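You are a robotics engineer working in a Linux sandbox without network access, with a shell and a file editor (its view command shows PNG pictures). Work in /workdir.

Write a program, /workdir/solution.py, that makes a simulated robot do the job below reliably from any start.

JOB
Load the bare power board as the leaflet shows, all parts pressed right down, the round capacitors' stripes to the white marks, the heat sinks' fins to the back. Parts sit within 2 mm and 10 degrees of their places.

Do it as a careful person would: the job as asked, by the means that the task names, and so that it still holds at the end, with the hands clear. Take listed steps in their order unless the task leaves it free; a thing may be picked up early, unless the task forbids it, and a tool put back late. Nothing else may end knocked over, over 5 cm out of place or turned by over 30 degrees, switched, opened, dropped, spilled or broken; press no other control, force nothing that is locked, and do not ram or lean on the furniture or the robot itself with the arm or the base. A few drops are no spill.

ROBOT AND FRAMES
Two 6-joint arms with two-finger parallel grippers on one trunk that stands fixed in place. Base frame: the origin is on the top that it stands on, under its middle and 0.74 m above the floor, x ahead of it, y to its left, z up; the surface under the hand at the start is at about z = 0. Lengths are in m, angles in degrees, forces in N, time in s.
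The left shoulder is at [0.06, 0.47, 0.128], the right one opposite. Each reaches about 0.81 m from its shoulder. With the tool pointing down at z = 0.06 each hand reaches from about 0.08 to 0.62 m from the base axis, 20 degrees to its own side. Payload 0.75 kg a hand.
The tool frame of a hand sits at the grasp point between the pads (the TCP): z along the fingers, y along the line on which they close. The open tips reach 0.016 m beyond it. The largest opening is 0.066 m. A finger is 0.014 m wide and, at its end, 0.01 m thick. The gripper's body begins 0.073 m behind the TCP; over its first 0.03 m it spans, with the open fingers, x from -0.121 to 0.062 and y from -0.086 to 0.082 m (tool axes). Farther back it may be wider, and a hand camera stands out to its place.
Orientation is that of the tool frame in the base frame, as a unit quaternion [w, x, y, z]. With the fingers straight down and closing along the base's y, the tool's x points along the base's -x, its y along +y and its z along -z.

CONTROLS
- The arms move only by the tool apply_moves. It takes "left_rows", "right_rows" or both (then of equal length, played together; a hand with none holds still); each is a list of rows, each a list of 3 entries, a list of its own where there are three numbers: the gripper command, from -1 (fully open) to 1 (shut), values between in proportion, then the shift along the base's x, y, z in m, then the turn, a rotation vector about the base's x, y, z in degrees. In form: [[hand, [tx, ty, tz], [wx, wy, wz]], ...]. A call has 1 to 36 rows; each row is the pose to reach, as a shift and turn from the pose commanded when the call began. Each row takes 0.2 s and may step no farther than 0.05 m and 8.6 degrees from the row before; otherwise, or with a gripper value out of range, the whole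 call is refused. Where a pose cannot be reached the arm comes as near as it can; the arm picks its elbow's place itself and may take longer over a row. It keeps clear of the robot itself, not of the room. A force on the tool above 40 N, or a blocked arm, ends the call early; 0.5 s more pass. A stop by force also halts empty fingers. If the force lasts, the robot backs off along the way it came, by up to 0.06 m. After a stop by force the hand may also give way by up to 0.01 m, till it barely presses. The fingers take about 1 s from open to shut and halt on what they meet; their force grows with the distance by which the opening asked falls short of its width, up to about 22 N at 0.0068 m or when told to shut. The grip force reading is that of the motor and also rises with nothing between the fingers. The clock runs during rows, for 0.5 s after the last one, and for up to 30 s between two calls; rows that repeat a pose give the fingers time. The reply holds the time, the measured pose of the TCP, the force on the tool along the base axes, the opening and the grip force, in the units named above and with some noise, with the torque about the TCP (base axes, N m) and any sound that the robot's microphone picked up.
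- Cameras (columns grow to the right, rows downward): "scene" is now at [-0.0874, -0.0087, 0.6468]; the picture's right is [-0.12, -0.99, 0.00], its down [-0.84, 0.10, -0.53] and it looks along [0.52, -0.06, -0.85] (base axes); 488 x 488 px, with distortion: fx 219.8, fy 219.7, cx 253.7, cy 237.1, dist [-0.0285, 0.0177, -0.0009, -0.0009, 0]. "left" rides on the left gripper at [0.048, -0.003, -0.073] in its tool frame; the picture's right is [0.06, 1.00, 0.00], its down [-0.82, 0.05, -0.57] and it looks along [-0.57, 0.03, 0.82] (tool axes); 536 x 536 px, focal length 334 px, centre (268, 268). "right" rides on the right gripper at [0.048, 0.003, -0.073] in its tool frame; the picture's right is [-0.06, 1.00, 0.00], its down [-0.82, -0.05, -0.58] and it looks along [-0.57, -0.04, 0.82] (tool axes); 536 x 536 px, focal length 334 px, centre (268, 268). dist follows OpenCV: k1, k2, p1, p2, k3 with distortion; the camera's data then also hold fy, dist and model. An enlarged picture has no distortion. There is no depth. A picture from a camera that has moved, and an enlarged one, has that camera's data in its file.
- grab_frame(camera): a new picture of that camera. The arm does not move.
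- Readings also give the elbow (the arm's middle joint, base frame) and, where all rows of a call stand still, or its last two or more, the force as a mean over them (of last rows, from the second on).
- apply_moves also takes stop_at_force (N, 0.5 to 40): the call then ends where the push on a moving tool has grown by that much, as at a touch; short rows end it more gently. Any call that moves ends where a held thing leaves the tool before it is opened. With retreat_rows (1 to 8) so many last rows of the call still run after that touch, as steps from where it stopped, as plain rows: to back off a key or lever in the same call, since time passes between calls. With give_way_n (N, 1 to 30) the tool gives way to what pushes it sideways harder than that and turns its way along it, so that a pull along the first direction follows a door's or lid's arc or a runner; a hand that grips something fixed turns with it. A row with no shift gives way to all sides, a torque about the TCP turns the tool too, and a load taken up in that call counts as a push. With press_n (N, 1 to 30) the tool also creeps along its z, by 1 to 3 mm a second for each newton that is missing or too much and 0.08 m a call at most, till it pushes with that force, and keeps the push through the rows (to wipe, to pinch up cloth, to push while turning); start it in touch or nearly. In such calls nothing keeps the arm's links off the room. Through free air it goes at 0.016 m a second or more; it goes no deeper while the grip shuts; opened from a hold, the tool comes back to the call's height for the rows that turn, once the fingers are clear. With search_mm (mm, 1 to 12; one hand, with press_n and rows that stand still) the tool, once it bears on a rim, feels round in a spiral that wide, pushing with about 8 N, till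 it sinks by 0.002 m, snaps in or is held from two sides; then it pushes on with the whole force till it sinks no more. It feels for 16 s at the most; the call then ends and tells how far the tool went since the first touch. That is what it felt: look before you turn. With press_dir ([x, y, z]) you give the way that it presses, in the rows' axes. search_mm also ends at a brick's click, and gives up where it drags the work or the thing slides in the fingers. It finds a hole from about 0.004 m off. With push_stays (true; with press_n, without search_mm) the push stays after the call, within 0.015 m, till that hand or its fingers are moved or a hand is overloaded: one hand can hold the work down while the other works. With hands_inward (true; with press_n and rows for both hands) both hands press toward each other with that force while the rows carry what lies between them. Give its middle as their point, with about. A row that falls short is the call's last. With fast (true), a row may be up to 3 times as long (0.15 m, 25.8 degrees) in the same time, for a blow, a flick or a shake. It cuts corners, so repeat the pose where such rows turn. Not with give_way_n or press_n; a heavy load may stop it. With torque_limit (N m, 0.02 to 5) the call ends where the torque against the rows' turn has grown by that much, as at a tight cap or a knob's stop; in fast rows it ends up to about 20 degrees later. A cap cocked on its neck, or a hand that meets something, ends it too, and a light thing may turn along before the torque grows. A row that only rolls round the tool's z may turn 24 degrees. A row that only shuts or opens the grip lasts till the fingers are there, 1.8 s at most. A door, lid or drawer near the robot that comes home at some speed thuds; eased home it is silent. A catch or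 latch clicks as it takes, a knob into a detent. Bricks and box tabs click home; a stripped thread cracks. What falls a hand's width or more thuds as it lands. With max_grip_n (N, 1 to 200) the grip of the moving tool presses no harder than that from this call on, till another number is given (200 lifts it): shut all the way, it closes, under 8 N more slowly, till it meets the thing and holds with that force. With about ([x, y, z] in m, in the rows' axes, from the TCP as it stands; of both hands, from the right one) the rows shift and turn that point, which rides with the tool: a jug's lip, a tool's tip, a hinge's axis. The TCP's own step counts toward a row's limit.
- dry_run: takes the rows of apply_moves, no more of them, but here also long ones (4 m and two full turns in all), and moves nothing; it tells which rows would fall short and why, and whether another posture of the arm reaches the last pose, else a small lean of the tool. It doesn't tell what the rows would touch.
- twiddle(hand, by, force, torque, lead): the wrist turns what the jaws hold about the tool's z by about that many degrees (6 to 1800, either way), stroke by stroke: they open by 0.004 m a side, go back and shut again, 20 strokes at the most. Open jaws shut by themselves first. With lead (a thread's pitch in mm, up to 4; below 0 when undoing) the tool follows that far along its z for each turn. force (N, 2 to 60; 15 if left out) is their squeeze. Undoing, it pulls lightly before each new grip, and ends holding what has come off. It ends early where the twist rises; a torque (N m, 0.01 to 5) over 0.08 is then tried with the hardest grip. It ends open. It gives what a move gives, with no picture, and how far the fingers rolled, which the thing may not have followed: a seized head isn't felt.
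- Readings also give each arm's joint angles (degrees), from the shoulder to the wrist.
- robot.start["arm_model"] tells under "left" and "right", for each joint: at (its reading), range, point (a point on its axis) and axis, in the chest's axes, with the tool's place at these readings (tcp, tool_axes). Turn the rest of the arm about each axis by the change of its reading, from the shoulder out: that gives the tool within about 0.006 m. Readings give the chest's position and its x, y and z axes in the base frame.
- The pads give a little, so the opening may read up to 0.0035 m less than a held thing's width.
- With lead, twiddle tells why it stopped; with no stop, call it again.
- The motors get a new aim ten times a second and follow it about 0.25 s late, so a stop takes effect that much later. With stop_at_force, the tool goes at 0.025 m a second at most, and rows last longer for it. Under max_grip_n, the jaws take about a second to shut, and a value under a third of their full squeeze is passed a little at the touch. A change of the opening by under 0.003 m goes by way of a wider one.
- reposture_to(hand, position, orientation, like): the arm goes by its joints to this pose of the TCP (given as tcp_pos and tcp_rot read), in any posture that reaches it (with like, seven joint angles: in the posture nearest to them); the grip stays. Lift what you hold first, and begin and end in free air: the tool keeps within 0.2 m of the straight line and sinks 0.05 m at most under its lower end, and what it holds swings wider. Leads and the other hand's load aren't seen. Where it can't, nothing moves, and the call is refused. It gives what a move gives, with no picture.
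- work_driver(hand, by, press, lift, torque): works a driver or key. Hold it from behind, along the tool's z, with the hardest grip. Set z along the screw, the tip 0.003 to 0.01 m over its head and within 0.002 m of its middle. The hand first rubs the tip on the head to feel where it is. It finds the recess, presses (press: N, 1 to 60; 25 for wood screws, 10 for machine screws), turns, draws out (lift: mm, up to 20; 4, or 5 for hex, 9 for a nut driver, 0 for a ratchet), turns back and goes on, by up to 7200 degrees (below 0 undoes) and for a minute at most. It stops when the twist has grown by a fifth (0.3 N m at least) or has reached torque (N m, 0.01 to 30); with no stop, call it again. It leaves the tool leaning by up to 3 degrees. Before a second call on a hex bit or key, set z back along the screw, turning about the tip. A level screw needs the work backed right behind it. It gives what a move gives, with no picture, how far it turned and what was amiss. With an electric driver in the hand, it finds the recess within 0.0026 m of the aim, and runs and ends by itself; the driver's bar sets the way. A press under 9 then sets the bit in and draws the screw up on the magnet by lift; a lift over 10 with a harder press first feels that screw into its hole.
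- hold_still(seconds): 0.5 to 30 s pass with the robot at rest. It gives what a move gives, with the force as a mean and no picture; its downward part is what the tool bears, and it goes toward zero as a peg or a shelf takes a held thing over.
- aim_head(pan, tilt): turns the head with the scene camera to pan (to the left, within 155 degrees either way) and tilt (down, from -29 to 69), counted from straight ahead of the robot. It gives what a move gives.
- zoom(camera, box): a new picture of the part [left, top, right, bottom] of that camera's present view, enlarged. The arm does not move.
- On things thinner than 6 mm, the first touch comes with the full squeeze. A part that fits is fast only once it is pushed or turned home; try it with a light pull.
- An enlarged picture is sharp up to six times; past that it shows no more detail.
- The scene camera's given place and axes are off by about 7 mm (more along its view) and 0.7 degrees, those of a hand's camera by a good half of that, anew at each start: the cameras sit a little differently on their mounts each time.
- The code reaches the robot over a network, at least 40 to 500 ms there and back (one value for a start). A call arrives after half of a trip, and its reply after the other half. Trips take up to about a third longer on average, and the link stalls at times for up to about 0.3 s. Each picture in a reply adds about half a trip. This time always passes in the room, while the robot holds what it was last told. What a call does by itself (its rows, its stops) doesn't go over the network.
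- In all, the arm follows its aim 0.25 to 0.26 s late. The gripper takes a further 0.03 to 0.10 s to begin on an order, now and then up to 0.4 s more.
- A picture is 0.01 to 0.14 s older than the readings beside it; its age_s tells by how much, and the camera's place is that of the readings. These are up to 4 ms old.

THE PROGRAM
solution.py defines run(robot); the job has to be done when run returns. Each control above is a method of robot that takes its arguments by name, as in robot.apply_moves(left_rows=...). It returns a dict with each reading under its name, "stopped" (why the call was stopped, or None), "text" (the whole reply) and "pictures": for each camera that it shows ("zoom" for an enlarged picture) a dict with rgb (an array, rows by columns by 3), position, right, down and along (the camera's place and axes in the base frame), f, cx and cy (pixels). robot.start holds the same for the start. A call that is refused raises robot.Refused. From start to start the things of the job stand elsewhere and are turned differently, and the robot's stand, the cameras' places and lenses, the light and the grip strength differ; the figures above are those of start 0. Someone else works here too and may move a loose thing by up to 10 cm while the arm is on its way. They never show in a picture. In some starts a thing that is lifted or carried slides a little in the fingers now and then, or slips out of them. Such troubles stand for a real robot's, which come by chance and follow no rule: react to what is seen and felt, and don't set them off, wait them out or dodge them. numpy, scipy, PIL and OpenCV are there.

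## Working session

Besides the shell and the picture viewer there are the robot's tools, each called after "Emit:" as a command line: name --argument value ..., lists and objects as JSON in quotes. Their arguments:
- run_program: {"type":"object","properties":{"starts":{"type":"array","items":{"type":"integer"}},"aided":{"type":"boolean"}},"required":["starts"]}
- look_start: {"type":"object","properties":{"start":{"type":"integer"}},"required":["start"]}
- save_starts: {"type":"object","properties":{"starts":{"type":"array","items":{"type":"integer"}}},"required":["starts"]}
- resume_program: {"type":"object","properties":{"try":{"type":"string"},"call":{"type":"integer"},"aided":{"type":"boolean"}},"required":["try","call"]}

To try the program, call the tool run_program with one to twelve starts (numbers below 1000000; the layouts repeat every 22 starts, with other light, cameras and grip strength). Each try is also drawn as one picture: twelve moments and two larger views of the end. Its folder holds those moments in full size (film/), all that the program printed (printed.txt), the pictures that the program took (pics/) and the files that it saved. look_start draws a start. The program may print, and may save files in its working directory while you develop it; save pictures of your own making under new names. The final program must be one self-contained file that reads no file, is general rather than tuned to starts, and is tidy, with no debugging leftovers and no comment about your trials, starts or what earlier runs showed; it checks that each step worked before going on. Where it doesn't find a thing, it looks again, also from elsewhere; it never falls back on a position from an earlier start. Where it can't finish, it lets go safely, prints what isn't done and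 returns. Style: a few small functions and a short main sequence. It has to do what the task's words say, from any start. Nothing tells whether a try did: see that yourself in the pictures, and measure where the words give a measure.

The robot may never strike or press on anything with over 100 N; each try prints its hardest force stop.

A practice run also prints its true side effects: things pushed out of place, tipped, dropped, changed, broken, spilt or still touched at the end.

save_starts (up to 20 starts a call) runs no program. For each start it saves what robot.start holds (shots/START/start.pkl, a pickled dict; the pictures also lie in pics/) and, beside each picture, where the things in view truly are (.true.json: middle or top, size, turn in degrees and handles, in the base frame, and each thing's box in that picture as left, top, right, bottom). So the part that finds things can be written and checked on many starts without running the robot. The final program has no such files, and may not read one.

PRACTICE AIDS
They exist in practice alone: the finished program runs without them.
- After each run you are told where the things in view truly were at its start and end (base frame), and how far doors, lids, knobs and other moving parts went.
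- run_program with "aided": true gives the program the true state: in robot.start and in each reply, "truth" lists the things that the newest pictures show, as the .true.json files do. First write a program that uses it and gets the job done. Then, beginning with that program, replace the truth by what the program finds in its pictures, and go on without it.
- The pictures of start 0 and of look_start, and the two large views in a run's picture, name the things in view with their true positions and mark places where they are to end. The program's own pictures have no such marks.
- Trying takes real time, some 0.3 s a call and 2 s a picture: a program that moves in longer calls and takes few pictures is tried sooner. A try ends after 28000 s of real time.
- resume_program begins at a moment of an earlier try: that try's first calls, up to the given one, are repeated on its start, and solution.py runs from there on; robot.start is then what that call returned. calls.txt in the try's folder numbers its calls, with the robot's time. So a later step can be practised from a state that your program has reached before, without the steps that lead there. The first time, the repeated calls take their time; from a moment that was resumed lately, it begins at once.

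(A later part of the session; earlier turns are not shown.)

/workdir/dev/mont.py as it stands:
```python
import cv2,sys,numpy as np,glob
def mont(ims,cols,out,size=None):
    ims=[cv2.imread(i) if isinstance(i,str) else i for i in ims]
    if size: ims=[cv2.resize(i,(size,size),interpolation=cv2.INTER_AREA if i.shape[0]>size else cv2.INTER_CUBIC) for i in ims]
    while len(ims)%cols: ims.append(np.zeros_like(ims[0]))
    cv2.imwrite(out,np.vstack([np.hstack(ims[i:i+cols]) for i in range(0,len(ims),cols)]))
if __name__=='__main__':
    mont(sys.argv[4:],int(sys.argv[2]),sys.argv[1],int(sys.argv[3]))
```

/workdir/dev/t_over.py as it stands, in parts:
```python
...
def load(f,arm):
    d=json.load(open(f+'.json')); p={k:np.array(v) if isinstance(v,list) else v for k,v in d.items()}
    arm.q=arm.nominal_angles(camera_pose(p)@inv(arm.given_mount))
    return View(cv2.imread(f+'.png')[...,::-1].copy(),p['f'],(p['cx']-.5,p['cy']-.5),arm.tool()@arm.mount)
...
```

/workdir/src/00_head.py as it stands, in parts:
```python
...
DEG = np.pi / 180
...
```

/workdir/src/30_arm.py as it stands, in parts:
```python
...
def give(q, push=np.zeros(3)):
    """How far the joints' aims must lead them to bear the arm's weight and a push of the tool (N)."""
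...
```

```bash
cd /workdir; cat src/50_plan.py
```

```text
# ---------------------------------------------------------------- choosing how to hold a part

HANDOVER_COST, STANDOFF = 3.0, 55.0


class Holds:
    """Tool poses in a part's frame, with the width held, the opening that clears the part, and a cost."""

    def __init__(self, poses, widths, spans, costs):
        self.poses, self.widths, self.spans, self.costs = poses, widths, spans, costs

    def __getitem__(self, which):
        return Holds(*[column[which] for column in vars(self).values()])

    def __len__(self):
        return len(self.costs)

    def __or__(self, other):
        return Holds(*map(np.concatenate, zip(vars(self).values(), vars(other).values())))

    def dearer(self, costs):
        """The same holds with costs added, the cheapest first and the impossible ones left out."""
        costs = self.costs + costs
        return Holds(self.poses, self.widths, self.spans, costs)[np.argsort(costs)[:np.sum(costs < NEVER)]]


def thickness_map(shape, frame):
    """Cells of the frame's x-z plane that the part covers, and its least and greatest y at each."""
    ticks = np.arange(-int(shape.radius), shape.radius)
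    cells = np.array(list(product(ticks, [0], ticks)))
    low, high = np.full(len(cells), 99.0), np.full(len(cells), -99.0)
    for colour in {piece.colour for piece in shape.pieces if not piece.mark} - {"pin"}:
        planes = Solid(np.concatenate([p.corners for p in shape.pieces if p.colour == colour])).planes @ frame
        limits = -(cells @ planes[:, :3].T + planes[:, 3]) / (planes[:, 1] + 1e-9)
        a, b = limits[:, planes[:, 1] < -1e-9].max(1), limits[:, planes[:, 1] > -1e-9].min(1)
        low, high = np.where(a < b, np.minimum(low, a), low), np.where(a < b, np.maximum(high, b), high)
    return cells[low < high], low[low < high], high[low < high]


def round_axis(shape):
    """The axis about which a part's body is round, if there is one."""
    return {SHAPES["fuse"]: 0, **{SHAPES[name]: 2 for name in CANS}}.get(shape)


@lru_cache(maxsize=2)
def all_holds(shape):
    """Every pinch in which the finger tips lie well on two opposite sides of a part."""
    axis, found = round_axis(shape), []
    for closing in spin(2, np.arange(4) * np.pi / 2) if axis is None else spin(axis, np.arange(12) * np.pi / 6):
        frame = pose(closing, shape.middle)
        cells, low, high = thickness_map(shape, frame)
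        for R in spin(1, np.arange(24) * 15 * DEG):
            x, _, z = (cells @ R).T
            tips = np.array(list(product(np.arange(-16, 17, 4), z.min() + np.array([4, 5.5, 7.5, 10, 13, 16, 20]))))
            side, depth = x - tips[:, :1], tips[:, 1:] - z
            under = (depth > -1) & (abs(side) < 6.5 + 0.33 * depth)
            top = np.where(under, high - 0.1 * depth.clip(0), -99).max(1, keepdims=True)
            bottom = np.where(under, low + 0.1 * depth.clip(0), 99).min(1, keepdims=True)
            touching = (high > top - 0.7) & (low < bottom + 0.7)
            cover = (touching * np.exp(-(side / 6) ** 4 - ((depth - 3.5) / 4) ** 4)).sum(1) / 79
            for (a, b), y1, y0, share in zip(tips, top[:, 0], bottom[:, 0], cover):
                if share > 0.33:
                    y = (y0 + y1) / 2
                    found.append((frame @ pose(R) @ shift((a, y, b) - TIP), y1 - y0,
                                  2 * max(high.max() - y, y - low.min()), 4 * (1 - share) + np.hypot(a, b - 3.5) / 12))
    return Holds(*map(np.array, zip(*found))).dearer(0)


def hand_outline(holds, slack):
    """Points round each hold's hand in its tool frame, from shut to opened by a slack on each side."""
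    shut = hand_points(0)
    side, outer = np.sign(hand_points(2) - shut), abs(shut[:, 1]) > 0.1 * (TIP[2] - shut[:, 2]) + 0.1
    spread = np.where(outer, holds.spans[:, None] / 2 + slack, holds.widths[:, None] / 2)
    return (shut + side * spread[..., None]).astype(np.float32)


def hand_distance(points, holds, slack):
    """The least distance of each set of points, given in the tool's frame, from that hold's hand."""
    folded = points.copy()
    beyond = abs(points[..., 1]) - holds.widths[:, None] / 2
    folded[..., 1] = beyond - beyond.clip(0, (holds.spans - holds.widths)[:, None] / 2 + slack)
    return np.minimum(clearance(folded, fingers(0)[1:], 6), clearance(points, PALM, 24) / 4).min(1)


def tightness(room, least):
    return np.where(room > least, 3 * np.exp((least - np.maximum(room, least)) / 1.3), NEVER)


def placing_costs(arm, holds, T, solids, slack, retreat):
    """The cost of each hold on a part that stands at T, for reach, lean and room round the hand."""
    tools = T @ holds.poses
    lean = np.arccos(np.clip(-tools[:, 2, 2], -1, 1))
    costs = np.where(lean < 50 * DEG, (lean / (30 * DEG)) ** 2, NEVER)
    k = np.flatnonzero(costs < NEVER)
    q = [arm.solve(U) for U in (tools[k], shift(retreat * Z) @ tools[k], tools[k] @ shift(-retreat * Z))]
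    costs[k] += np.max([strain(angles) for angles in q], 0)
    k = np.flatnonzero(costs < NEVER)
    points = apply(tools[k], hand_outline(holds[k], slack))
    room = clearance(points, solids, 12)
    room[:, -len(PALM_POINTS):] = room[:, -len(PALM_POINTS):] / 2 - 2
    costs[k] += tightness(room.min(1, initial=12), 0)
    return costs


def seating_costs(bench, arm, holds, slot):
    """For each of the part's ways round and each hold, the cost of seating the part with it."""
    off_axis = norm(apply(holds.poses, PAD)[:, :2] - SHAPES[slot.name].middle[:2], axis=1)
    lean = 1 - abs(holds.poses[:, 2, 2]) if slot.name != "fuse" else 0
    return np.array([placing_costs(arm, holds, bench.seat(slot) @ twin, bench.solids(), 2, 40)
                     for twin in twins(SHAPES[slot.name])]) + (off_axis / 5) ** 2 + 8 * lean


def picking_costs(bench, arm, holds, part):
    """For each hold the cost of picking the part up with it, and the slack that the fingers get."""
    solids, slacks = bench.solids(part), np.array([5, 3.5, 2])
    T = shift(-np.clip(hovering(part, solids), -2.5, 2.5) * Z) @ part.pose
    costs = np.array([placing_costs(arm, holds, T, solids, slack, STANDOFF) + 2 / (slack - 1) for slack in slacks])
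    return costs.min(0), slacks[costs.argmin(0)]


def passable(holds, partners, enough):
    """The holds that can pass a part to or from one of the partners, with the whole cost."""
    best = np.full(len(holds), NEVER)
    facing_each = holds.poses[:, :3, 2] @ partners.poses[:, :3, 2].T
    first, second = np.nonzero(facing_each < 0.55)
    costs = HANDOVER_COST + partners.costs[second] + 1.5 * (facing_each[first, second] + 0.1) ** 2
    order = np.argsort(holds.costs[first] + costs)[:90000]
    for k in np.array_split(order, len(order) // 1500 + 1):
        k = k[costs[k] < best[first[k]] - 0.3]
        a, b = holds[first[k]], partners[second[k]]
        between = (inv(a.poses) @ b.poses).astype(np.float32)
        room = hand_distance(apply(between, hand_outline(b, 3)), a, 3)
        free = room > 0.8
        back = apply(inv(between[free]).astype(np.float32), hand_outline(a[free], 3))
        room[free] = np.minimum(room[free], hand_distance(back, b[free], 3))
        np.minimum.at(best, first[k], costs[k] + tightness(room, 0.8))
        if np.sum(best < NEVER) >= enough and len(k) and (holds.costs + best).min() < (a.costs + costs[k]).max() + 0.5:
            break
    return holds.dearer(best)


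class Ways:
    """The holds from which each arm can get a part into its slot, at once or through the other hand."""

    def __init__(self, rig, bench, slot):
        self.rig, self.bench, self.slot = rig, bench, slot
        self.holds = all_holds(SHAPES[slot.name])
        self.seating = {arm: self.direct(arm, self.holds) for arm in rig.arms}

    def direct(self, arm, holds):
        return holds.dearer(seating_costs(self.bench, arm, holds, self.slot).min(0))

    @lru_cache(maxsize=2)
    def between(self, arm):
        return passable(self.holds[:2500], self.seating[self.rig.other(arm)][:200], 200)

    def onward(self, arm, holds, limit=NEVER):
        """The holds with the cost of all that is still to come; ways dearer than a limit are not sought."""
        other, ways = self.rig.other(arm), self.direct(arm, holds)
        for count, seating in ((1, self.seating[other]), (2, self.seating[arm])):
            if len(seating) and len(holds):
                least = holds.costs[0] + seating.costs[0] + count * HANDOVER_COST + (count - 1) * self.holds.costs[0]
                if least + 1 < ways.costs.min(initial=limit):
                    ways = ways | passable(holds[:600], seating[:400] if count == 1 else self.between(other), 1)
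        return ways.dearer(0)


def levelling(part):
    """For a round part, the turn about its axis after which some of its holds close level."""
    axis, up = round_axis(part.shape), part.pose[2, :3]
    if axis is None:
        return np.eye(4)
    return turn(np.arctan2(up[(axis + 2) % 3], up[(axis + 1) % 3]) * np.eye(3)[axis], part.shape.middle)


def plan_pick(rig, bench, part, ways=None):
    """The best arm and hold for picking a part up, with a view to seating it if ways are given."""
    holds, best = all_holds(part.shape)[:], (NEVER, None, None)
    holds.poses = levelling(part) @ holds.poses
    for arm in sorted(rig.arms, key=lambda arm: norm(part.middle - arm.shoulder[:3, 3])):
        picks = holds.dearer(picking_costs(bench, arm, holds, part)[0])
        picks = ways.onward(arm, picks, best[0]) if ways else picks
        if len(picks) and picks.costs[0] < best[0]:
            best = picks.costs[0], arm, picks[:1]
    return best


def present_hold(arm):
    tool, body = inv(arm.load.pose), apply(arm.load.pose, arm.load.shape.corners)
    span = 2 * abs(body[:, 1]).max()
    return Holds(tool[None], np.array([min(arm.width + 2, span)]), np.array([span]), np.zeros(1))


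def plan_meeting(rig, bench, giver, hold):
    """Joint angles at which the giver offers its load so that the other hand can take it with a hold."""
    taker, solids = rig.other(giver), bench.no_go
    turns = np.array([facing(z) @ spin(2, roll) for z in directions(260) if z[2] < 0.3 for roll in np.arange(18) * np.pi / 9])
    places = np.array(list(product((260, 340), np.arange(-240, 241, 80), (125, 165, 215, 275))), float)
    over_foam = clearance(places * (1, 1, 0), bench.foams) < -14
    taking, found = giver.load.pose @ hold.poses[0], []
    for place, soft_landing in zip(places, over_foam):
        tools = pose(turns, place) @ shift(-TIP)
        a, b = giver.solve(tools), taker.solve(tools @ taking)
        costs = strain(a) + strain(b) + place[2] / 120 - 0.7 * soft_landing + effort(giver, a) / 15
        found += [(costs[k], tools[k]) for k in np.argsort(costs)[:12] if costs[k] < NEVER]
    for _, T in sorted(found, key=lambda pair: pair[0]):
        back = np.array([np.eye(4), shift(-STANDOFF * Z)])
        a, b = giver.solve(T @ back), taker.solve(T @ taking @ back)
        if min(leeway(a).min(), leeway(b).min()) > 0 and clearance(taker.points(b), solids).min() > 15 \
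                and clearance(giver.points(a), solids + taker.solids(b[0])[:2]).min() > 15:
            return a[0], b[1]
    return None


def plan_handover(rig, bench, giver, ways):
    """The other hand's hold and the arms' meeting, or None if the giver had better seat its load itself."""
    held, taker = present_hold(giver), rig.other(giver)
    own = ways.direct(giver, held).costs.min(initial=NEVER)
    if own < HANDOVER_COST + 2:
        return None
    holds = passable(ways.seating[taker], held, 20)
    if holds.costs.min(initial=NEVER) > 2 * HANDOVER_COST + 3:
        holds = (holds | passable(ways.between(taker), held, 20)).dearer(0)
    for k in np.flatnonzero(holds.costs < own)[:8]:
        meeting = plan_meeting(rig, bench, giver, holds[[k]])
        if meeting:
            return holds[[k]], meeting
    if own >= NEVER:
        raise Unreachable(f"the {giver.load.name} cannot be passed on")
    return None
```

```bash
cd /workdir; cat src/60_skills.py src/70_seat.py src/90_main.py; cat dev/harness.py dev/build.py
```

```text
# ---------------------------------------------------------------- handling a part

class Lost(Trouble):
    """A part is not where it was thought to be."""

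    def __init__(self, part, how):
        super().__init__(f"the {part.name} {how}")
        self.place = part.middle


def close_view(rig, bench, arm, part, unlike=None):
    """An enlarged picture of a part from a free line of sight, well apart from another one if given."""
    solids = bench.solids(part)
    corners = apply(part.pose, part.shape.hull.corners)
    corners = corners[corners[:, 2] > part.middle[2]]
    sights = [s for s in downward_sights(48) if unlike is None or s @ unlike < np.cos(38 * DEG)]
    hidden = np.array([blocked(corners, part.middle - 150 * s, solids, 2).mean() for s in sights])
    visit(rig, arm, part.middle, (130, 175), np.array(sights)[hidden <= np.median(hidden)], bench.no_go)
    view = rig.look(arm, part.middle, 2 * part.shape.radius + 36)
    view.screens += [p.solid for p in bench.seated] + [s.at(bench.board) for s in HOLDER[1:]]
    return view


def examine(rig, bench, part):
    """Measures a loose part's pose from two sides."""
    arm, shape = nearest_arm(rig, part.middle), part.shape
    first = close_view(rig, bench, arm, part)
    part.pose = locate(shape, [first], part.middle, 14, [part.pose]).pose
    second = close_view(rig, bench, arm, part, unit(part.middle - first.eye))
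    views, line = [first, second], unit(part.middle - first.eye)
    fit = locate(shape, views, part.middle, 8, [shift(along * line) @ part.pose for along in (-6, -3, 0, 3, 6)])
    note("examine", part, fit, views)
    if not convincing(fit, part.name):
        bench.loose.remove(part)
        bench.mistakes.append(part.middle)
        raise Lost(part, "is not where it was seen")
    part.pose = fit.pose
    if part.name == "fuse":
        part.pose = part.pose @ levelling(part)


def seen_again(rig, arm, part):
    """The pose of a part that is already known well, as this arm's camera sees it now."""
    view = rig.look(arm, part.middle, 2 * part.shape.radius + 20)
    aside = facing(unit(part.middle - view.eye))[:, :2].T
    starts = [shift(move) @ part.pose for move in (0 * Z, *(3 * aside), *(-3 * aside))]
    fit = best_fit(part.shape, starts, [view], stiffness=trust(1.5, 1.5))
    note("again", part, fit, [view])
    return fit


def inspect(rig, arm):
    """Measures how the load lies between the fingers."""
    load = arm.load
    view = rig.look(arm, apply(arm.tool(), load.middle), 2 * load.shape.radius + 14).moved(inv(arm.tool()))
    starts = [turn(angle * DEG * Y, PAD) @ load.pose for angle in (0, -12, 12)]
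    fit = best_fit(load.shape, starts, [view], stiffness=trust((4, 10, 4), (3, 0.7, 3)))
    note("inspect", load, fit, [view])
    load.pose = fit.pose


def reach(rig, arm, goal, opening):
    """Slides the fingers round a part; goal() gives the tool's pose."""
    arm.opening = min(opening, WIDEST)
    rig.step(arm, goal() @ shift(-18 * Z))
    rig.settle(arm, goal() @ shift(-14 * Z), 1.3, 2)
    rig.settle(arm, goal(), 1.0, 3)


def pinch(rig, arm, name, goal, hold):
    """Shuts the fingers on a part and gives it as a load, squared up between them."""
    rig.grip(arm, 0)
    note("pinch", name, arm.width, hold.widths[0], inv(arm.tool()) @ goal)
    if not max(hold.widths[0] - 5, 1.2) < arm.width < hold.spans[0] + 2:
        raise Trouble(f"the fingers missed the {name}")
    slip = inv(arm.tool()) @ goal
    slip = shift((apply(slip, PAD) - PAD) * (1, 0, 1)) @ turn(rotvec(slip) * Y, PAD)
    return Part(name, slip @ inv(hold.poses[0]))


def pick(rig, bench, part, arm, hold):
    slack = picking_costs(bench, arm, hold, part)[1][0]
    arm.opening = WIDEST
    bring(rig, arm, arm.solve(part.pose @ hold.poses[0] @ shift(-STANDOFF * Z)), bench.no_go)
    fit = seen_again(rig, arm, part)
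    if fit.share < 0.4:
        raise Trouble(f"the {part.name} has moved")
    part.pose, goal = fit.pose, fit.pose @ hold.poses[0]
    reach(rig, arm, lambda: goal, hold.spans[0] + 2 * slack)
    arm.load = pinch(rig, arm, part.name, goal, hold)
    bench.loose.remove(part)
    rig.step(arm, shift(STANDOFF * Z) @ arm.tool())
    inspect(rig, arm)


def carried(arm):
    """An arm's load as it lies in the room."""
    return Part(arm.load.name, arm.tool() @ arm.load.pose)


def hand_over(rig, bench, giver, hold, meeting):
    taker = rig.other(giver)
    taker.opening = min(hold.spans[0] + 24, WIDEST)
    travel(rig, dict(zip((giver, taker), meeting)), bench.no_go)
    rig.grip(giver, 0)
    inspect(rig, giver)
    correction = seen_again(rig, taker, carried(giver)).pose @ inv(carried(giver).pose)

    def goal():
        return correction @ carried(giver).pose @ hold.poses[0]

    reach(rig, taker, goal, hold.spans[0] + 7)
    taker.load = pinch(rig, taker, giver.load.name, goal(), hold)
    let_go(rig, giver, present_hold(giver).spans[0] + 6)
    inspect(rig, taker)


def set_down(rig, bench, arm):
    """Lays the load on a free piece of foam, in the hand's handiest attitude."""
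    load, hold = arm.load, present_hold(arm)
    spots = np.concatenate([grid(foam.corners.mean(0), 30, 3, FOAM_TOP).reshape(-1, 3) for foam in bench.foams])
    room = clearance(spots, [part.solid for part in bench.loose], 70)
    options = []
    for (spot, free), heading in product(zip(spots, room), np.arange(8) * np.pi / 4):
        T = pose(spin(2, heading) @ DOWNWARD) @ load.pose
        T = shift(spot - apply(T, load.shape.middle)) @ laid_flat(load.shape, T)
        lowest = np.r_[apply(T, load.shape.corners), apply(T @ inv(load.pose), hand_points(arm.gap))][:, 2].min()
        T = shift((FOAM_TOP + 1 - lowest) * Z) @ T
        q = arm.solve(T @ inv(load.pose))
        options.append((strain(q) + effort(arm, q) / 5 - free / 10, T))
    T = min(options, key=lambda option: option[0])[1]
    bring(rig, arm, arm.solve(shift(STANDOFF * Z) @ T @ inv(load.pose)), bench.no_go)
    rig.step(arm, T @ inv(load.pose))
    bench.loose.append(carried(arm))
    let_go(rig, arm, hold.spans[0] + 10)


def let_go(rig, arm, opening):
    arm.load = None
    rig.grip(arm, opening)
    rig.step(arm, arm.tool() @ shift(-STANDOFF * Z))
# ---------------------------------------------------------------- seating a part

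ENTRY = {"fuse": 6.0, "fuse cover": 10.0}


def check_board(rig, bench, arm):
    """Refits the board's pose as this arm's camera sees it now."""
    view = rig.look(arm)
    view.screens += [part.solid for part in bench.seated + ([carried(arm)] if arm.load else [])]
    fit = fit_print(bench.board, view, (2.5, 2, 1.5, 1, 1), trust((0.1, 0.1, 0.3), (1, 1, 0.4)))
    note("print", fit.score, fit.share, inv(bench.board) @ fit.pose)
    if fit.score > 20:
        bench.board = board_pose(*fit.pose[:2, 3], heading_of(fit.pose))


def feel_round(rig, arm, T, radius, push):
    """Slides the load in a spiral about a pose while pushing down, so that it drops in where it fits."""
    share = np.sqrt(np.linspace(0, 1, int(radius ** 2 * 3) + 10))
    moves = radius * share[:, None] * spin(2, share * radius * 2 * np.pi / 1.1)[:, :, 0]
    rig.play({arm: arm.nominal(arm.aims_along(arm.solve(shift(moves) @ T), -push * Z))})


def insert(rig, bench, arm, slot):
    """Guides the load into its slot, presses it home and lets go."""
    twin = twins(arm.load.shape)[seating_costs(bench, arm, present_hold(arm), slot)[:, 0].argmin()]
    entry = ENTRY.get(slot.name, PIN)

    def above(height):
        return shift(height * Z) @ bench.seat(slot) @ twin @ inv(arm.load.pose)

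    def height():
        return apply(inv(bench.seat(slot)), carried(arm).pose[:3, 3])[2]

    bring(rig, arm, arm.solve(above(48)), bench.no_go)
    check_board(rig, bench, arm)
    inspect(rig, arm)
    for radius in (2.0, 3.0, 3.5):
        rig.step(arm, above(entry + 5))
        rig.settle(arm, above(entry + 1.5), (0.5, 0.5, 1.3), 5)
        note("above", inv(bench.seat(slot) @ twin) @ carried(arm).pose)
        rig.step(arm, above(entry - 1), -8 * Z)
        note("down", inv(bench.seat(slot) @ twin) @ carried(arm).pose, arm.force)
        if height() > entry - 3:
            feel_round(rig, arm, above(height()), radius, 7)
            note("felt", inv(bench.seat(slot) @ twin) @ carried(arm).pose, arm.force)
        if height() > entry - 3:
            rig.step(arm, arm.tool(), -15 * Z)
            note("pushed", inv(bench.seat(slot) @ twin) @ carried(arm).pose, arm.force)
        inspect(rig, arm)
        if height() < entry - 3:
            break
    else:
        raise Trouble(f"the {slot.name} did not go in")
    rig.step(arm, above(-1), -24 * Z)
    note("home", inv(bench.seat(slot) @ twin) @ carried(arm).pose, arm.force, arm.width)
    inspect(rig, arm)
    part = carried(arm)
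    let_go(rig, arm, present_hold(arm).spans[0] + 5)
    note("seated", inv(bench.seat(slot) @ twin) @ seen_again(rig, arm, part).pose)
    bench.filled.append(slot)
# ---------------------------------------------------------------- the job

def fetch(rig, bench, ways, near):
    """Finds a part for the slot and picks it up; gives the arm that holds it."""
    name = ways.slot.name
    search(rig, bench, [name], near, True)
    parts = [part for part in bench.loose if part.name == name]
    if not parts:
        bench.mistakes = []
        raise Trouble(f"no {name} was found")
    part = min(parts, key=lambda part: plan_pick(rig, bench, part, ways)[0]) if len(parts) > 1 else parts[0]
    examine(rig, bench, part)
    cost, arm, hold = plan_pick(rig, bench, part, ways)
    if arm is None:
        raise Unreachable(f"there is no room to grasp the {name}")
    note("pick", name, cost, arm.name, part.pose[2, :3], hold.poses[0][:3, 1], hold.poses[0][:3, 2], apply(hold.poses[0], PAD))
    pick(rig, bench, part, arm, hold)
    return arm


def fill(rig, bench, slot, near):
    """One try at getting a part into a slot."""
    ways = Ways(rig, bench, slot)
    arm = next((arm for arm in rig.arms if arm.load), None) or fetch(rig, bench, ways, near)
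    for _ in range(3):
        plan = plan_handover(rig, bench, arm, ways)
        if plan is None:
            break
        note("pass", plan[0].costs[0], plan[0].poses[0][:3, 1], plan[0].poses[0][:3, 2], apply(plan[0].poses[0], PAD), plan[1][0] / DEG, plan[1][1] / DEG)
        hand_over(rig, bench, arm, *plan)
        arm = rig.other(arm)
    insert(rig, bench, arm, slot)


def recover(rig, bench, trouble):
    """Frees the hands after a step has failed; gives the place at which to look first."""
    place = getattr(trouble, "place", bench.board[:3, 3])
    for arm in sorted(rig.arms, key=lambda arm: arm.load is not None):
        if arm.load and arm.width < 2:
            place, arm.load = carried(arm).middle, None
        if not arm.load and arm.opening < 1:
            rig.grip(arm, arm.width + 8)
        if clearance(arm.points(arm.q), bench.no_go + rig.other(arm).solids()).min() < 10:
            rig.step(arm, arm.tool() @ shift(-STANDOFF * Z))
    for arm in rig.arms:
        if arm.load and isinstance(trouble, Unreachable):
            set_down(rig, bench, arm)
    return place


def prepare(rig):
    bench = Bench(calibrate(rig))
    measure_furniture(rig, bench)
    search(rig, bench, [slot.name for slot in SLOTS], bench.board[:3, 3], False)
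    return bench


def load_board(rig, bench, slots=SLOTS):
    for slot in slots:
        near = bench.board[:3, 3]
        for _ in range(4):
            note("checkpoint", rig, bench)
            try:
                fill(rig, bench, slot, near)
                break
            except Trouble as trouble:
                print(trouble)
                near = recover(rig, bench, trouble)
        else:
            print("not done:", slot)


def run(robot):
    rig = Rig(robot)
    load_board(rig, prepare(rig))
# ---- dev harness
import pickle, time as _time, os, traceback
np.set_printoptions(precision=2, suppress=True, linewidth=170)
class Proxy:
    def __init__(s, robot): s._r=robot; s.n=0; s.t=robot.start.get("time",0); s.last=None; s.Refused=robot.Refused; s.start=robot.start
    def __getattr__(s, name):
        f=getattr(s._r,name)
        def g(**k):
            if os.path.exists('/workdir/STOP') or os.path.exists('STOP'): raise SystemExit('stopped by hand')
            r=f(**k); s.n+=1; s.t=r.get("time",s.t); s.last=r; return r
        return g
def arm_state(a):
    d=dict(a.__dict__); d['load']=None if a.load is None else (a.load.name,a.load.pose); return d
def restore_rig(robot, states):
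    rig=Rig.__new__(Rig); rig.robot=robot; rig.heard=''; rig.arms=[]
    for d in states:
        a=Arm.__new__(Arm); a.__dict__.update(d); rig.arms.append(a)
        if a.load: a.load=Part(*a.load)
    return rig
def pk(v): return (v.rgb, v.focal, v.centre, v.camera, [(s.corners, s.planes) for s in v.screens])
ROBOT=[None]; COUNT=[0]
def overlay(view,items,text=''):
    im=view.rgb[...,::-1].copy()
    for shape,T in items:
        p,t,w=shown_edges(shape,T,view)
        for q,ww in zip(view.project(apply(T,p)),w):
            cv2.circle(im,(int(q[0]*16),int(q[1]*16)),16,(0,255,0) if ww>0.45 else (255,0,255),-1,cv2.LINE_AA,4)
    cv2.putText(im,text,(5,22),0,0.7,(0,0,255),2)
    return im
def fmt(x):
    if isinstance(x,np.ndarray) and x.shape==(4,4): return fmt(x[:3,3])+fmt(rotvec(x)/DEG)
    if isinstance(x,np.ndarray): return '('+' '.join('%.1f'%v for v in x.ravel())+')'
    return '%.2f'%x if isinstance(x,(float,np.floating)) else str(x)
def note(kind,*a):
    r=ROBOT[0]; head='%d %.0f %s'%(r.n,r.t,kind) if r else kind
    if kind=='checkpoint':
        rig,b=a; d=dict(board=b.board,mat=b.mat,lshift=b.leaflet.corners[:,1].mean()-b.mat[1,3],filled=[SLOTS.index(s) for s in b.filled],loose=[(p.name,p.pose) for p in b.loose],mistakes=b.mistakes)
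        os.makedirs('ck',exist_ok=True); pickle.dump((d,[arm_state(x) for x in rig.arms]),open('ck/%d.pkl'%r.n,'wb')); print(head,'==== filled',len(b.filled),'loose',len(b.loose),'cpu %.0f'%_time.process_time(),flush=True)
    elif len(a)==3 and isinstance(a[1],Fit):
        part,fit,views=a; d=fit.pose@inv(part.pose)
        print(head,part.name,'%.0f %.2f'%fit[:2],'at',fmt(apply(fit.pose,part.shape.middle)),'moved',fmt(apply(d,part.middle)-part.middle),fmt(rotvec(d)/DEG),flush=True)
        os.makedirs('dbg',exist_ok=True)
        for k,v in enumerate(views):
            COUNT[0]+=1; name='dbg/%04d_%s'%(COUNT[0],kind)
            cv2.imwrite(name+'.jpg',overlay(v,[(part.shape,fit.pose)],'%d %s %.0f %.2f'%(r.n if r else 0,kind,*fit[:2])))
            pickle.dump((getattr(part,'name',''),part.pose,fit.pose,(cv2.imencode('.jpg',v.rgb,[1,97])[1],)+pk(v)[1:]),open(name+'.pkl','wb'))
    else: print(head,*map(fmt,a),flush=True)
def start_from(robot,path):
    robot=ROBOT[0]=Proxy(robot); board,st=pickle.load(open(path,'rb')); rig=restore_rig(robot,st)
    for a in rig.arms: a.checks=np.full(6,4.)
    return rig,Bench(board)
def bench_from(d):
    b=Bench(d['board']); b.furnish(d['mat'][:2,3],d['lshift']); b.filled=[SLOTS[i] for i in d['filled']]; b.loose=[Part(*p) for p in d['loose']]; b.mistakes=d['mistakes']; return b
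def resume_from(robot,run,n):
    robot=ROBOT[0]=Proxy(robot); robot.n=n; d,st=pickle.load(open(glob.glob(f'/workdir/runs/{run}*/ck/{n}.pkl')[0],'rb'))
    return restore_rig(robot,st),bench_from(d)
import glob
if 'run' in globals():
    _run=run
    def run(robot):
        ROBOT[0]=Proxy(robot); _run(ROBOT[0])

START=int(os.getcwd().split('start')[-1]) if 'start' in os.getcwd() else None
import glob,sys,re
fs=sorted(glob.glob('/workdir/src/*.py'))
txt='\n\n'.join(open(f).read() for f in fs)
if len(sys.argv)==1: txt=re.sub(r'(?m)^ *note\(.*\n','',txt)
for extra in sys.argv[1:]: txt+='\n\n'+open(extra).read()
compile(txt,'solution.py','exec')
open('/workdir/solution.py','w').write(txt); print(len(txt.splitlines()),'lines')
```

```bash
cd /workdir; cat dev/exp8.py; cat dev/fake.py dev/lib.py
```

```text
import sys,re
LOG=[]
def resync(rig,arm):
    T=arm.nominal(arm.q+give(arm.q))
    r=rig.robot.reposture_to(hand=arm.name,position=(T[:3,3]/1000).tolist(),orientation=Rotation.from_matrix(T[:3,:3]).as_quat()[[3,0,1,2]].tolist())
    arm.read(r); arm.aim=T; arm.checks[:]=6
_send=Rig.send
def send(s,poses,**o):
    q0={a:a.q for a in poses}; a0={a:a.aim for a in poses}
    st=_send(s,poses,**o)
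    for a,Ts in poses.items(): LOG.append(dict(arm=a.name,tag=TAG[0],q0=q0[a],a0=a.nominal_angles(a0[a]),aims=a.nominal_angles(np.array(Ts)),q1=a.q,force=a.force,t=ROBOT[0].t))
    return st
Rig.send=send; TAG=['']
Arm.check_aim=lambda *a:None
def run(robot):
    sys.stdout=open('log.txt','w',buffering=1)
    robot=ROBOT[0]=Proxy(robot); rig=Rig(robot); L,R=rig.arms; rng=np.random.default_rng(START)
    solids = FIXTURES + [LOW_THINGS.at(shift(25 * Z)), *[LEAFLET.at(shift((290, y, 40))) for y in (-230, 230)]]
    for a in rig.arms: resync(rig,a)
    def posture(arm,kind):
        side=np.sign(arm.shoulder[1,3])
        for _ in range(3000):
            z=unit(np.array([rng.uniform(-.4,.6),-side,rng.uniform(-.9,.1)])) if kind<2 else unit(np.array([rng.uniform(-.4,.4),rng.uniform(-.4,.4),-1]))
            p=np.array([rng.uniform(260,340),side*rng.uniform(100,300) if kind<2 else side*rng.uniform(130,500),rng.uniform(140,220)])
            q=arm.solve(pose(facing(z)@spin(2,rng.uniform(0,7)),p)); q2=arm.solve(arm.tool(q)@shift(-55*Z))
            if strain(q)<1.5 and strain(q2)<1.5 and clearance(arm.points(np.array([q,q2])),solids).min()>19: return q
    for k in range(9):
        goal={a:posture(a,k%3) for a in rig.arms}; T={a:a.tool(q) for a,q in goal.items()}
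        TAG[0]='travel'
        try: travel(rig,{a:a.solve(T[a]@shift(-55*Z)) for a in rig.arms},solids)
        except Trouble as e: print(e); continue
        for j,(back,jig) in enumerate(((18,0),(14,0),(0,0),(0,0),(0,2),(0,2),(0,4),(0,1.2))):
            TAG[0]='step%d'%j; poses={}; want={}
            for a in rig.arms:
                U=want[a]=shift(rng.normal(0,jig,3))@T[a]@shift(-back*Z); here=a.tool()
                count=4 if j==0 else 2 if j==2 else 1
                path=a.solve(np.array([shift((U-here)[:3,3]*t)@turn(rotvec(U@inv(here))*t,here[:3,3])@here for t in eased(count)]))
                path = np.where(abs(path - a.q).max(0) > 0.08 * DEG, path, a.q)
                poses[a]=a.nominal(a.aims_along(path))
            rig.play(poses)
            print(k,j,*[a.name+fmt((inv(a.tool())@want[a])[:3,3]) for a in rig.arms])
            if j==3:
                TAG[0]='wait'; rig.send({a:[a.aim]*5 for a in rig.arms})
    pickle.dump(LOG,open('moves.pkl','wb'))
    y={0:-85,6:-185,2:None}.get(START)
    if y:
        park(rig,L,solids); arm=R; arm.opening=0
        travel(rig,{R:R.solve(pose(DOWNWARD,(330,y,85)))},FIXTURES+[LOW_THINGS]); TAG[0]='push'
        rig.step(arm,pose(DOWNWARD,(330,y,62)))
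        for z in range(58,8,-5):
            st=rig.send({arm:[pose(DOWNWARD,(330,y,z))]*2}); print('aim z',z,fmt(arm.tool()),fmt(arm.force),st)
            if st: break
        resp=rig.send({arm:[arm.nominal(arm.q+give(arm.q))]*2}); print('relax',fmt(arm.tool()),fmt(arm.force))
        for f in (15,30):
            rig.heard=''; t=robot.t; st=rig.send({arm:[arm.aim]*8},press_n=f,press_dir=[0,0,-1]); print('press',f,robot.t-t,fmt(arm.tool()),fmt(arm.force),st,[l for l in rig.heard.split('\n') if 'mean' in l or 'press' in l or 'went' in l])
            rig.send({arm:[arm.aim]*2}); print('after',fmt(arm.tool()),fmt(arm.force))
        rig.send({arm:[shift(30*Z)@arm.aim]*2}); print('up 30',fmt(arm.tool()),fmt(arm.force))
        rig.send({arm:[shift(30*Z)@arm.aim]*2}); print('up 60',fmt(arm.tool()),fmt(arm.force))
        q=arm.q; resync(rig,arm); print('resync',fmt((arm.q-q)/DEG))
    pickle.dump(LOG,open('moves.pkl','wb'))
"""kinematics-only stand-in robot for smoke tests"""
from lib import *
class Fake:
    class Refused(Exception): pass
    def __init__(s,n=1):
        s.start=pickle.load(open(f'/workdir/shots/{n}/start.pkl','rb')); s.arms={h:Arm(h,s.start) for h in SHOULDERS}; s.t=0; s.w={h:66 for h in SHOULDERS}
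    def reply(s):
        r={'stopped':None,'text':'','time':s.t}
        for h,a in s.arms.items():
            q=a.q/DEG*((-1,1,1,-1,1,-1) if h=='left' else 1)
            r.update({h+'_joint angles':np.insert(q,2,0),h+'_tcp_pos':a.nominal(a.q)[:3,3]/1e3,h+'_gripper_width':s.w[h]/1e3,h+'_contact_force':[0,0,0]})
        return r
    def apply_moves(s,**k):
        for h,a in s.arms.items():
            rows=k.get(h+'_rows')
            if rows is None: continue
            assert len(rows)<=36; prev=a.aim; n=len(rows)
            for g,t,w in rows:
                T=pose(Rotation.from_rotvec(w,degrees=True).as_matrix()@a.aim[:3,:3],a.aim[:3,3]+np.array(t)*1e3)
                assert norm(T[:3,3]-prev[:3,3])<50 and norm(rotvec(T@inv(prev)))<8.6*DEG; prev=T
                q=a.nominal_angles(T); d=q-give(q)-a.q; a.q=a.q+d-np.clip(d,-FRICTION,FRICTION)
            a.aim=T; s.w[h]=(1-g)*33
        s.t+=0.2*n+0.7; return s.reply()
    def grab_frame(s,camera):
        a=s.arms[camera]; C=a.nominal(a.q)@a.given_mount; p=dict(s.start['pictures'][camera]); src=rawview(p)
        if not hasattr(s,'src'): s.src=rawview(s.start['pictures']['left'])
        v=View(None,p['f'],(267.5,267.5),C); px=np.stack(np.meshgrid(np.arange(536),np.arange(536)),-1)
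        p.update(position=C[:3,3]/1e3,right=C[:3,0],down=C[:3,1],along=C[:3,2],rgb=sample(s.src.rgb,s.src.project(v.on_level(px,37.5))))
        return {'pictures':{camera:p}}
    def zoom(s,camera,box): return {'pictures':{'zoom':s.grab_frame(camera)['pictures'][camera]}}
if __name__=='__main__':
    os.chdir('/tmp'); r=Fake(8); t=time.time(); run(r); print(r.t,time.time()-t)
import glob,os
os.environ.setdefault('OPENBLAS_NUM_THREADS','1')
for _f in sorted(glob.glob('/workdir/src/*.py')):
    exec(compile(open(_f).read(),_f,'exec'),globals())
import pickle,time,sys,json
np.set_printoptions(precision=2,suppress=True,linewidth=170)
from mont import mont
def draw(view,items,text=''):
    im=view.rgb[...,::-1].copy()
    for shape,T in items:
        p,t,w=shown_edges(shape,T,view)
        for q,ww in zip(view.project(apply(T,p)),w):
            cv2.circle(im,(int(q[0]*16),int(q[1]*16)),16,(0,255,0) if ww>0.45 else (255,0,255),-1,cv2.LINE_AA,4)
    cv2.putText(im,text,(5,22),0,0.7,(0,0,255),2)
    return im
def rawview(p):
    return View(p['rgb'],p['f'],(p['cx']-.5,p['cy']-.5),pose(cv2.Rodrigues(cv2.Rodrigues(np.stack([p['right'],p['down'],p['along']],1))[0])[0],p['position']*1e3))
def unpack(t): return View(t[0],t[1],t[2],t[3],[Solid(*s) for s in t[4]])
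def truth(s):
    T=[]
    for f in glob.glob(f'/workdir/shots/{s%22}/pics/*.true.json'):
        d=json.load(open(f)); d=d if isinstance(d,list) else d.get('things',d)
        for t in d:
            if not any(u['name']==t['name'] and u['centre']==t['centre'] for u in T): T.append(t)
    return [dict(t,name=t['name'].replace('ceramic ',''),c=np.array(t['centre'])*1e3) for t in T]
def load_dbg(f):
    name,T0,T1,t=pickle.load(open(f,'rb'))
    v=unpack((cv2.imdecode(t[0],1),)+tuple(t[1:])); return name,T0,T1,v
def frames_of(run,rig,lo=2,hi=26):
    fs=[f for f in sorted(glob.glob(f'/workdir/runs/{run}/pics/*.json')) if 'zoom' not in f and 'scene' not in f][lo:hi]
    V=[]
    for f in fs:
        j=json.load(open(f)); arm=rig.arms['right' in f]
        given=camera_pose({k:np.array(v) for k,v in j.items()})
        q=arm.nominal_angles(given@inv(arm.given_mount))
        V.append(View(cv2.imread(f[:-4]+'png')[...,::-1].copy(),j['f'],(267.5,267.5),arm.tool(q)@arm.mount,[s.at(arm.tool(q)) for s in fingers(66)]))
    return V
def state_of(run,ck=None):
    ck=ck or min(int(os.path.basename(f)[:-4]) for f in glob.glob(f'/workdir/runs/{run}/ck/*.pkl'))
    d,st=pickle.load(open(f'/workdir/runs/{run}/ck/{ck}.pkl','rb'))
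    class R: start={}; Refused=None
    return restore_rig(R,st),bench_from(d)
_r=globals().pop('run',None); exec(open('/workdir/dev/harness.py').read()); run=_r
def wire(im,view,solid,col=(0,255,0)):
    from scipy.spatial import ConvexHull
    h=ConvexHull(solid.corners)
    for f,nb in enumerate(h.neighbors):
        for c,o in enumerate(nb):
            if o>f and h.equations[f,:3]@h.equations[o,:3]<.999:
                a,b=view.project(solid.corners[np.delete(h.simplices[f],c)]); cv2.line(im,tuple((a*16).astype(int)),tuple((b*16).astype(int)),col,1,cv2.LINE_AA,4)
```

View /workdir/start0/pics/000_scene.png

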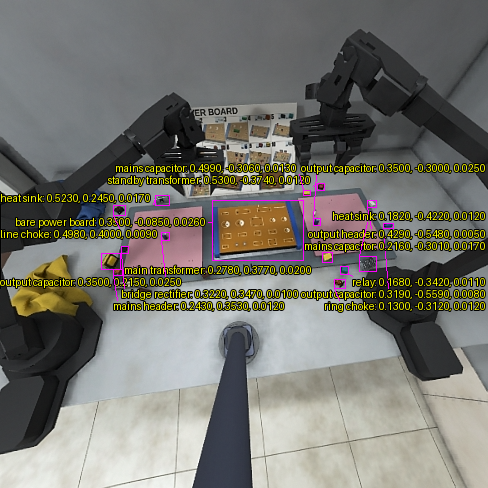

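```bash
cd /workdir; cat > dev/t_joint.py <<'E'
from lib import *
rows=[]
for s in (0,6,2):
    L=pickle.load(open(f'/workdir/runs/018_start{s}/moves.pkl','rb'))
    for m in L:
        m['s']=s; rows.append(m)
print(len(rows))
# residual: aim - give(q1) - q1 by direction of the last motion
for j in range(6):
    print('joint',j)
    for tag in ('travel','step0','step1','step2','step3','wait','step4','step5','step6','step7'):
        ms=[m for m in rows if m['tag']==tag]
        res=np.array([(m['aims'][-1]-give(m['q1'])-m['q1'])[j] for m in ms])/DEG
        mv=np.array([(m['q1']-m['q0'])[j] for m in ms])/DEG
        up,dn,st=mv>0.1,mv<-0.1,abs(mv)<=0.1
        f=lambda k:'%5.2f±%.2f(%2d)'%(res[k].mean(),res[k].std(),k.sum()) if k.any() else ' '*14
        print('  %7s up %s  dn %s  still %s'%(tag,f(up),f(dn),f(st)))
E
cd dev; python3 t_joint.py
```

```text
581
joint 0
   travel up  0.16±0.12(32)  dn -0.11±0.15(32)  still               
    step0 up  0.26±0.18(28)  dn -0.17±0.16(26)  still               
    step1 up  0.26±0.13(23)  dn -0.18±0.22(23)  still  0.02±0.23( 8)
    step2 up  0.23±0.13(27)  dn -0.18±0.14(25)  still  0.08±0.04( 2)
    step3 up  0.11±0.10( 9)  dn -0.03±0.10( 7)  still  0.04±0.16(38)
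     wait up -0.08±0.00( 1)  dn                 still  0.04±0.15(53)
    step4 up  0.16±0.17(17)  dn -0.10±0.14(14)  still  0.02±0.22(23)
    step5 up  0.20±0.11(16)  dn -0.15±0.15(19)  still  0.08±0.21(19)
    step6 up  0.18±0.17(27)  dn -0.15±0.12(19)  still  0.14±0.20( 8)
    step7 up  0.19±0.14(24)  dn -0.19±0.17(25)  still -0.18±0.23( 9)
joint 1
   travel up  0.39±0.17(23)  dn -0.44±0.18(40)  still -0.09±0.00( 1)
    step0 up  0.34±0.15(41)  dn -0.53±0.15(13)  still               
    step1 up  0.39±0.24(23)  dn -0.58±0.15(21)  still -0.11±0.26(10)
    step2 up  0.38±0.12(42)  dn -0.56±0.10(10)  still  0.01±0.00( 2)
    step3 up  0.45±0.10( 9)  dn -0.55±0.17(42)  still  0.00±0.04( 3)
     wait up  0.39±0.08( 3)  dn -0.43±0.16( 6)  still -0.35±0.35(45)
    step4 up  0.47±0.17(31)  dn -0.51±0.24(14)  still  0.02±0.05( 9)
    step5 up  0.35±0.26(18)  dn -0.56±0.26(33)  still -0.07±0.02( 3)
    step6 up  0.44±0.18(22)  dn -0.53±0.17(30)  still  0.05±0.02( 2)
    step7 up  0.45±0.19(34)  dn -0.53±0.22(19)  still  0.02±0.06( 5)
joint 2
   travel up  0.50±0.13(26)  dn -0.32±0.17(37)  still  0.44±0.00( 1)
    step0 up  0.43±0.25(39)  dn -0.34±0.11(12)  still -0.39±0.07( 3)
    step1 up  0.49±0.17(28)  dn -0.32±0.19( 9)  still  0.15±0.31(17)
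    step2 up  0.53±0.15(31)  dn -0.37±0.11(19)  still -0.00±0.34( 4)
    step3 up  0.35±0.14(14)  dn -0.03±0.35( 7)  still  0.13±0.34(33)
     wait up  0.34±0.24( 4)  dn -0.15±0.21( 3)  still  0.16±0.28(47)
    step4 up  0.42±0.13(20)  dn -0.40±0.19(19)  still  0.06±0.32(15)
    step5 up  0.47±0.16(19)  dn -0.34±0.25(23)  still  0.13±0.40(12)
    step6 up  0.48±0.16(32)  dn -0.40±0.19(21)  still  0.39±0.00( 1)
    step7 up  0.45±0.16(19)  dn -0.43±0.15(32)  still  0.15±0.47( 7)
joint 3
   travel up  0.18±0.19(33)  dn -0.21±0.23(29)  still  0.12±0.07( 2)
    step0 up -0.01±0.23(22)  dn -0.08±0.22(25)  still -0.03±0.13( 7)
    step1 up  0.06±0.20(18)  dn -0.06±0.19(22)  still  0.03±0.24(14)
    step2 up  0.13±0.26(21)  dn -0.10±0.22(24)  still  0.02±0.19( 9)
    step3 up -0.06±0.27(14)  dn -0.04±0.19(16)  still  0.01±0.28(24)
     wait up -0.26±0.40( 6)  dn  0.12±0.48( 5)  still -0.02±0.20(43)
    step4 up  0.09±0.23( 9)  dn -0.11±0.24(24)  still -0.02±0.24(21)
    step5 up  0.15±0.24(24)  dn -0.09±0.23(15)  still -0.01±0.25(15)
    step6 up  0.01±0.32(16)  dn -0.04±0.29(25)  still  0.13±0.23(13)
    step7 up  0.23±0.28(17)  dn -0.08±0.35(17)  still  0.04±0.30(24)
joint 4
   travel up  0.05±0.21(43)  dn -0.32±0.18(21)  still               
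    step0 up                 dn -0.37±0.22(54)  still               
    step1 up                 dn -0.40±0.22(54)  still               
    step2 up                 dn -0.46±0.21(54)  still               
    step3 up -0.29±0.00( 1)  dn -0.23±0.21(41)  still -0.19±0.27(12)
     wait up -0.13±0.15( 2)  dn -0.24±0.32( 3)  still -0.22±0.20(49)
    step4 up  0.00±0.22(20)  dn -0.16±0.23(18)  still -0.16±0.26(16)
    step5 up  0.03±0.20(24)  dn -0.38±0.18(18)  still -0.29±0.25(12)
    step6 up  0.02±0.24(23)  dn -0.27±0.15(26)  still -0.05±0.15( 5)
    step7 up  0.12±0.24(24)  dn -0.33±0.23(27)  still -0.13±0.36( 7)
joint 5
   travel up  0.30±0.18(32)  dn -0.17±0.23(32)  still               
    step0 up  0.17±0.27(22)  dn  0.00±0.27(25)  still  0.22±0.39( 7)
    step1 up  0.08±0.25(25)  dn  0.06±0.22(13)  still -0.06±0.22(16)
    step2 up  0.11±0.29(25)  dn -0.10±0.33(23)  still -0.04±0.18( 6)
    step3 up  0.02±0.14(19)  dn  0.10±0.28(21)  still -0.10±0.31(14)
     wait up -0.06±0.16( 9)  dn  0.10±0.15( 9)  still  0.03±0.31(36)
    step4 up  0.11±0.29(27)  dn -0.07±0.22(17)  still  0.12±0.36(10)
    step5 up  0.15±0.24(21)  dn -0.10±0.25(29)  still -0.08±0.20( 4)
    step6 up  0.07±0.34(30)  dn  0.03±0.40(19)  still -0.18±0.18( 5)
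    step7 up  0.14±0.35(25)  dn -0.22±0.23(27)  still  0.06±0.28( 6)
```

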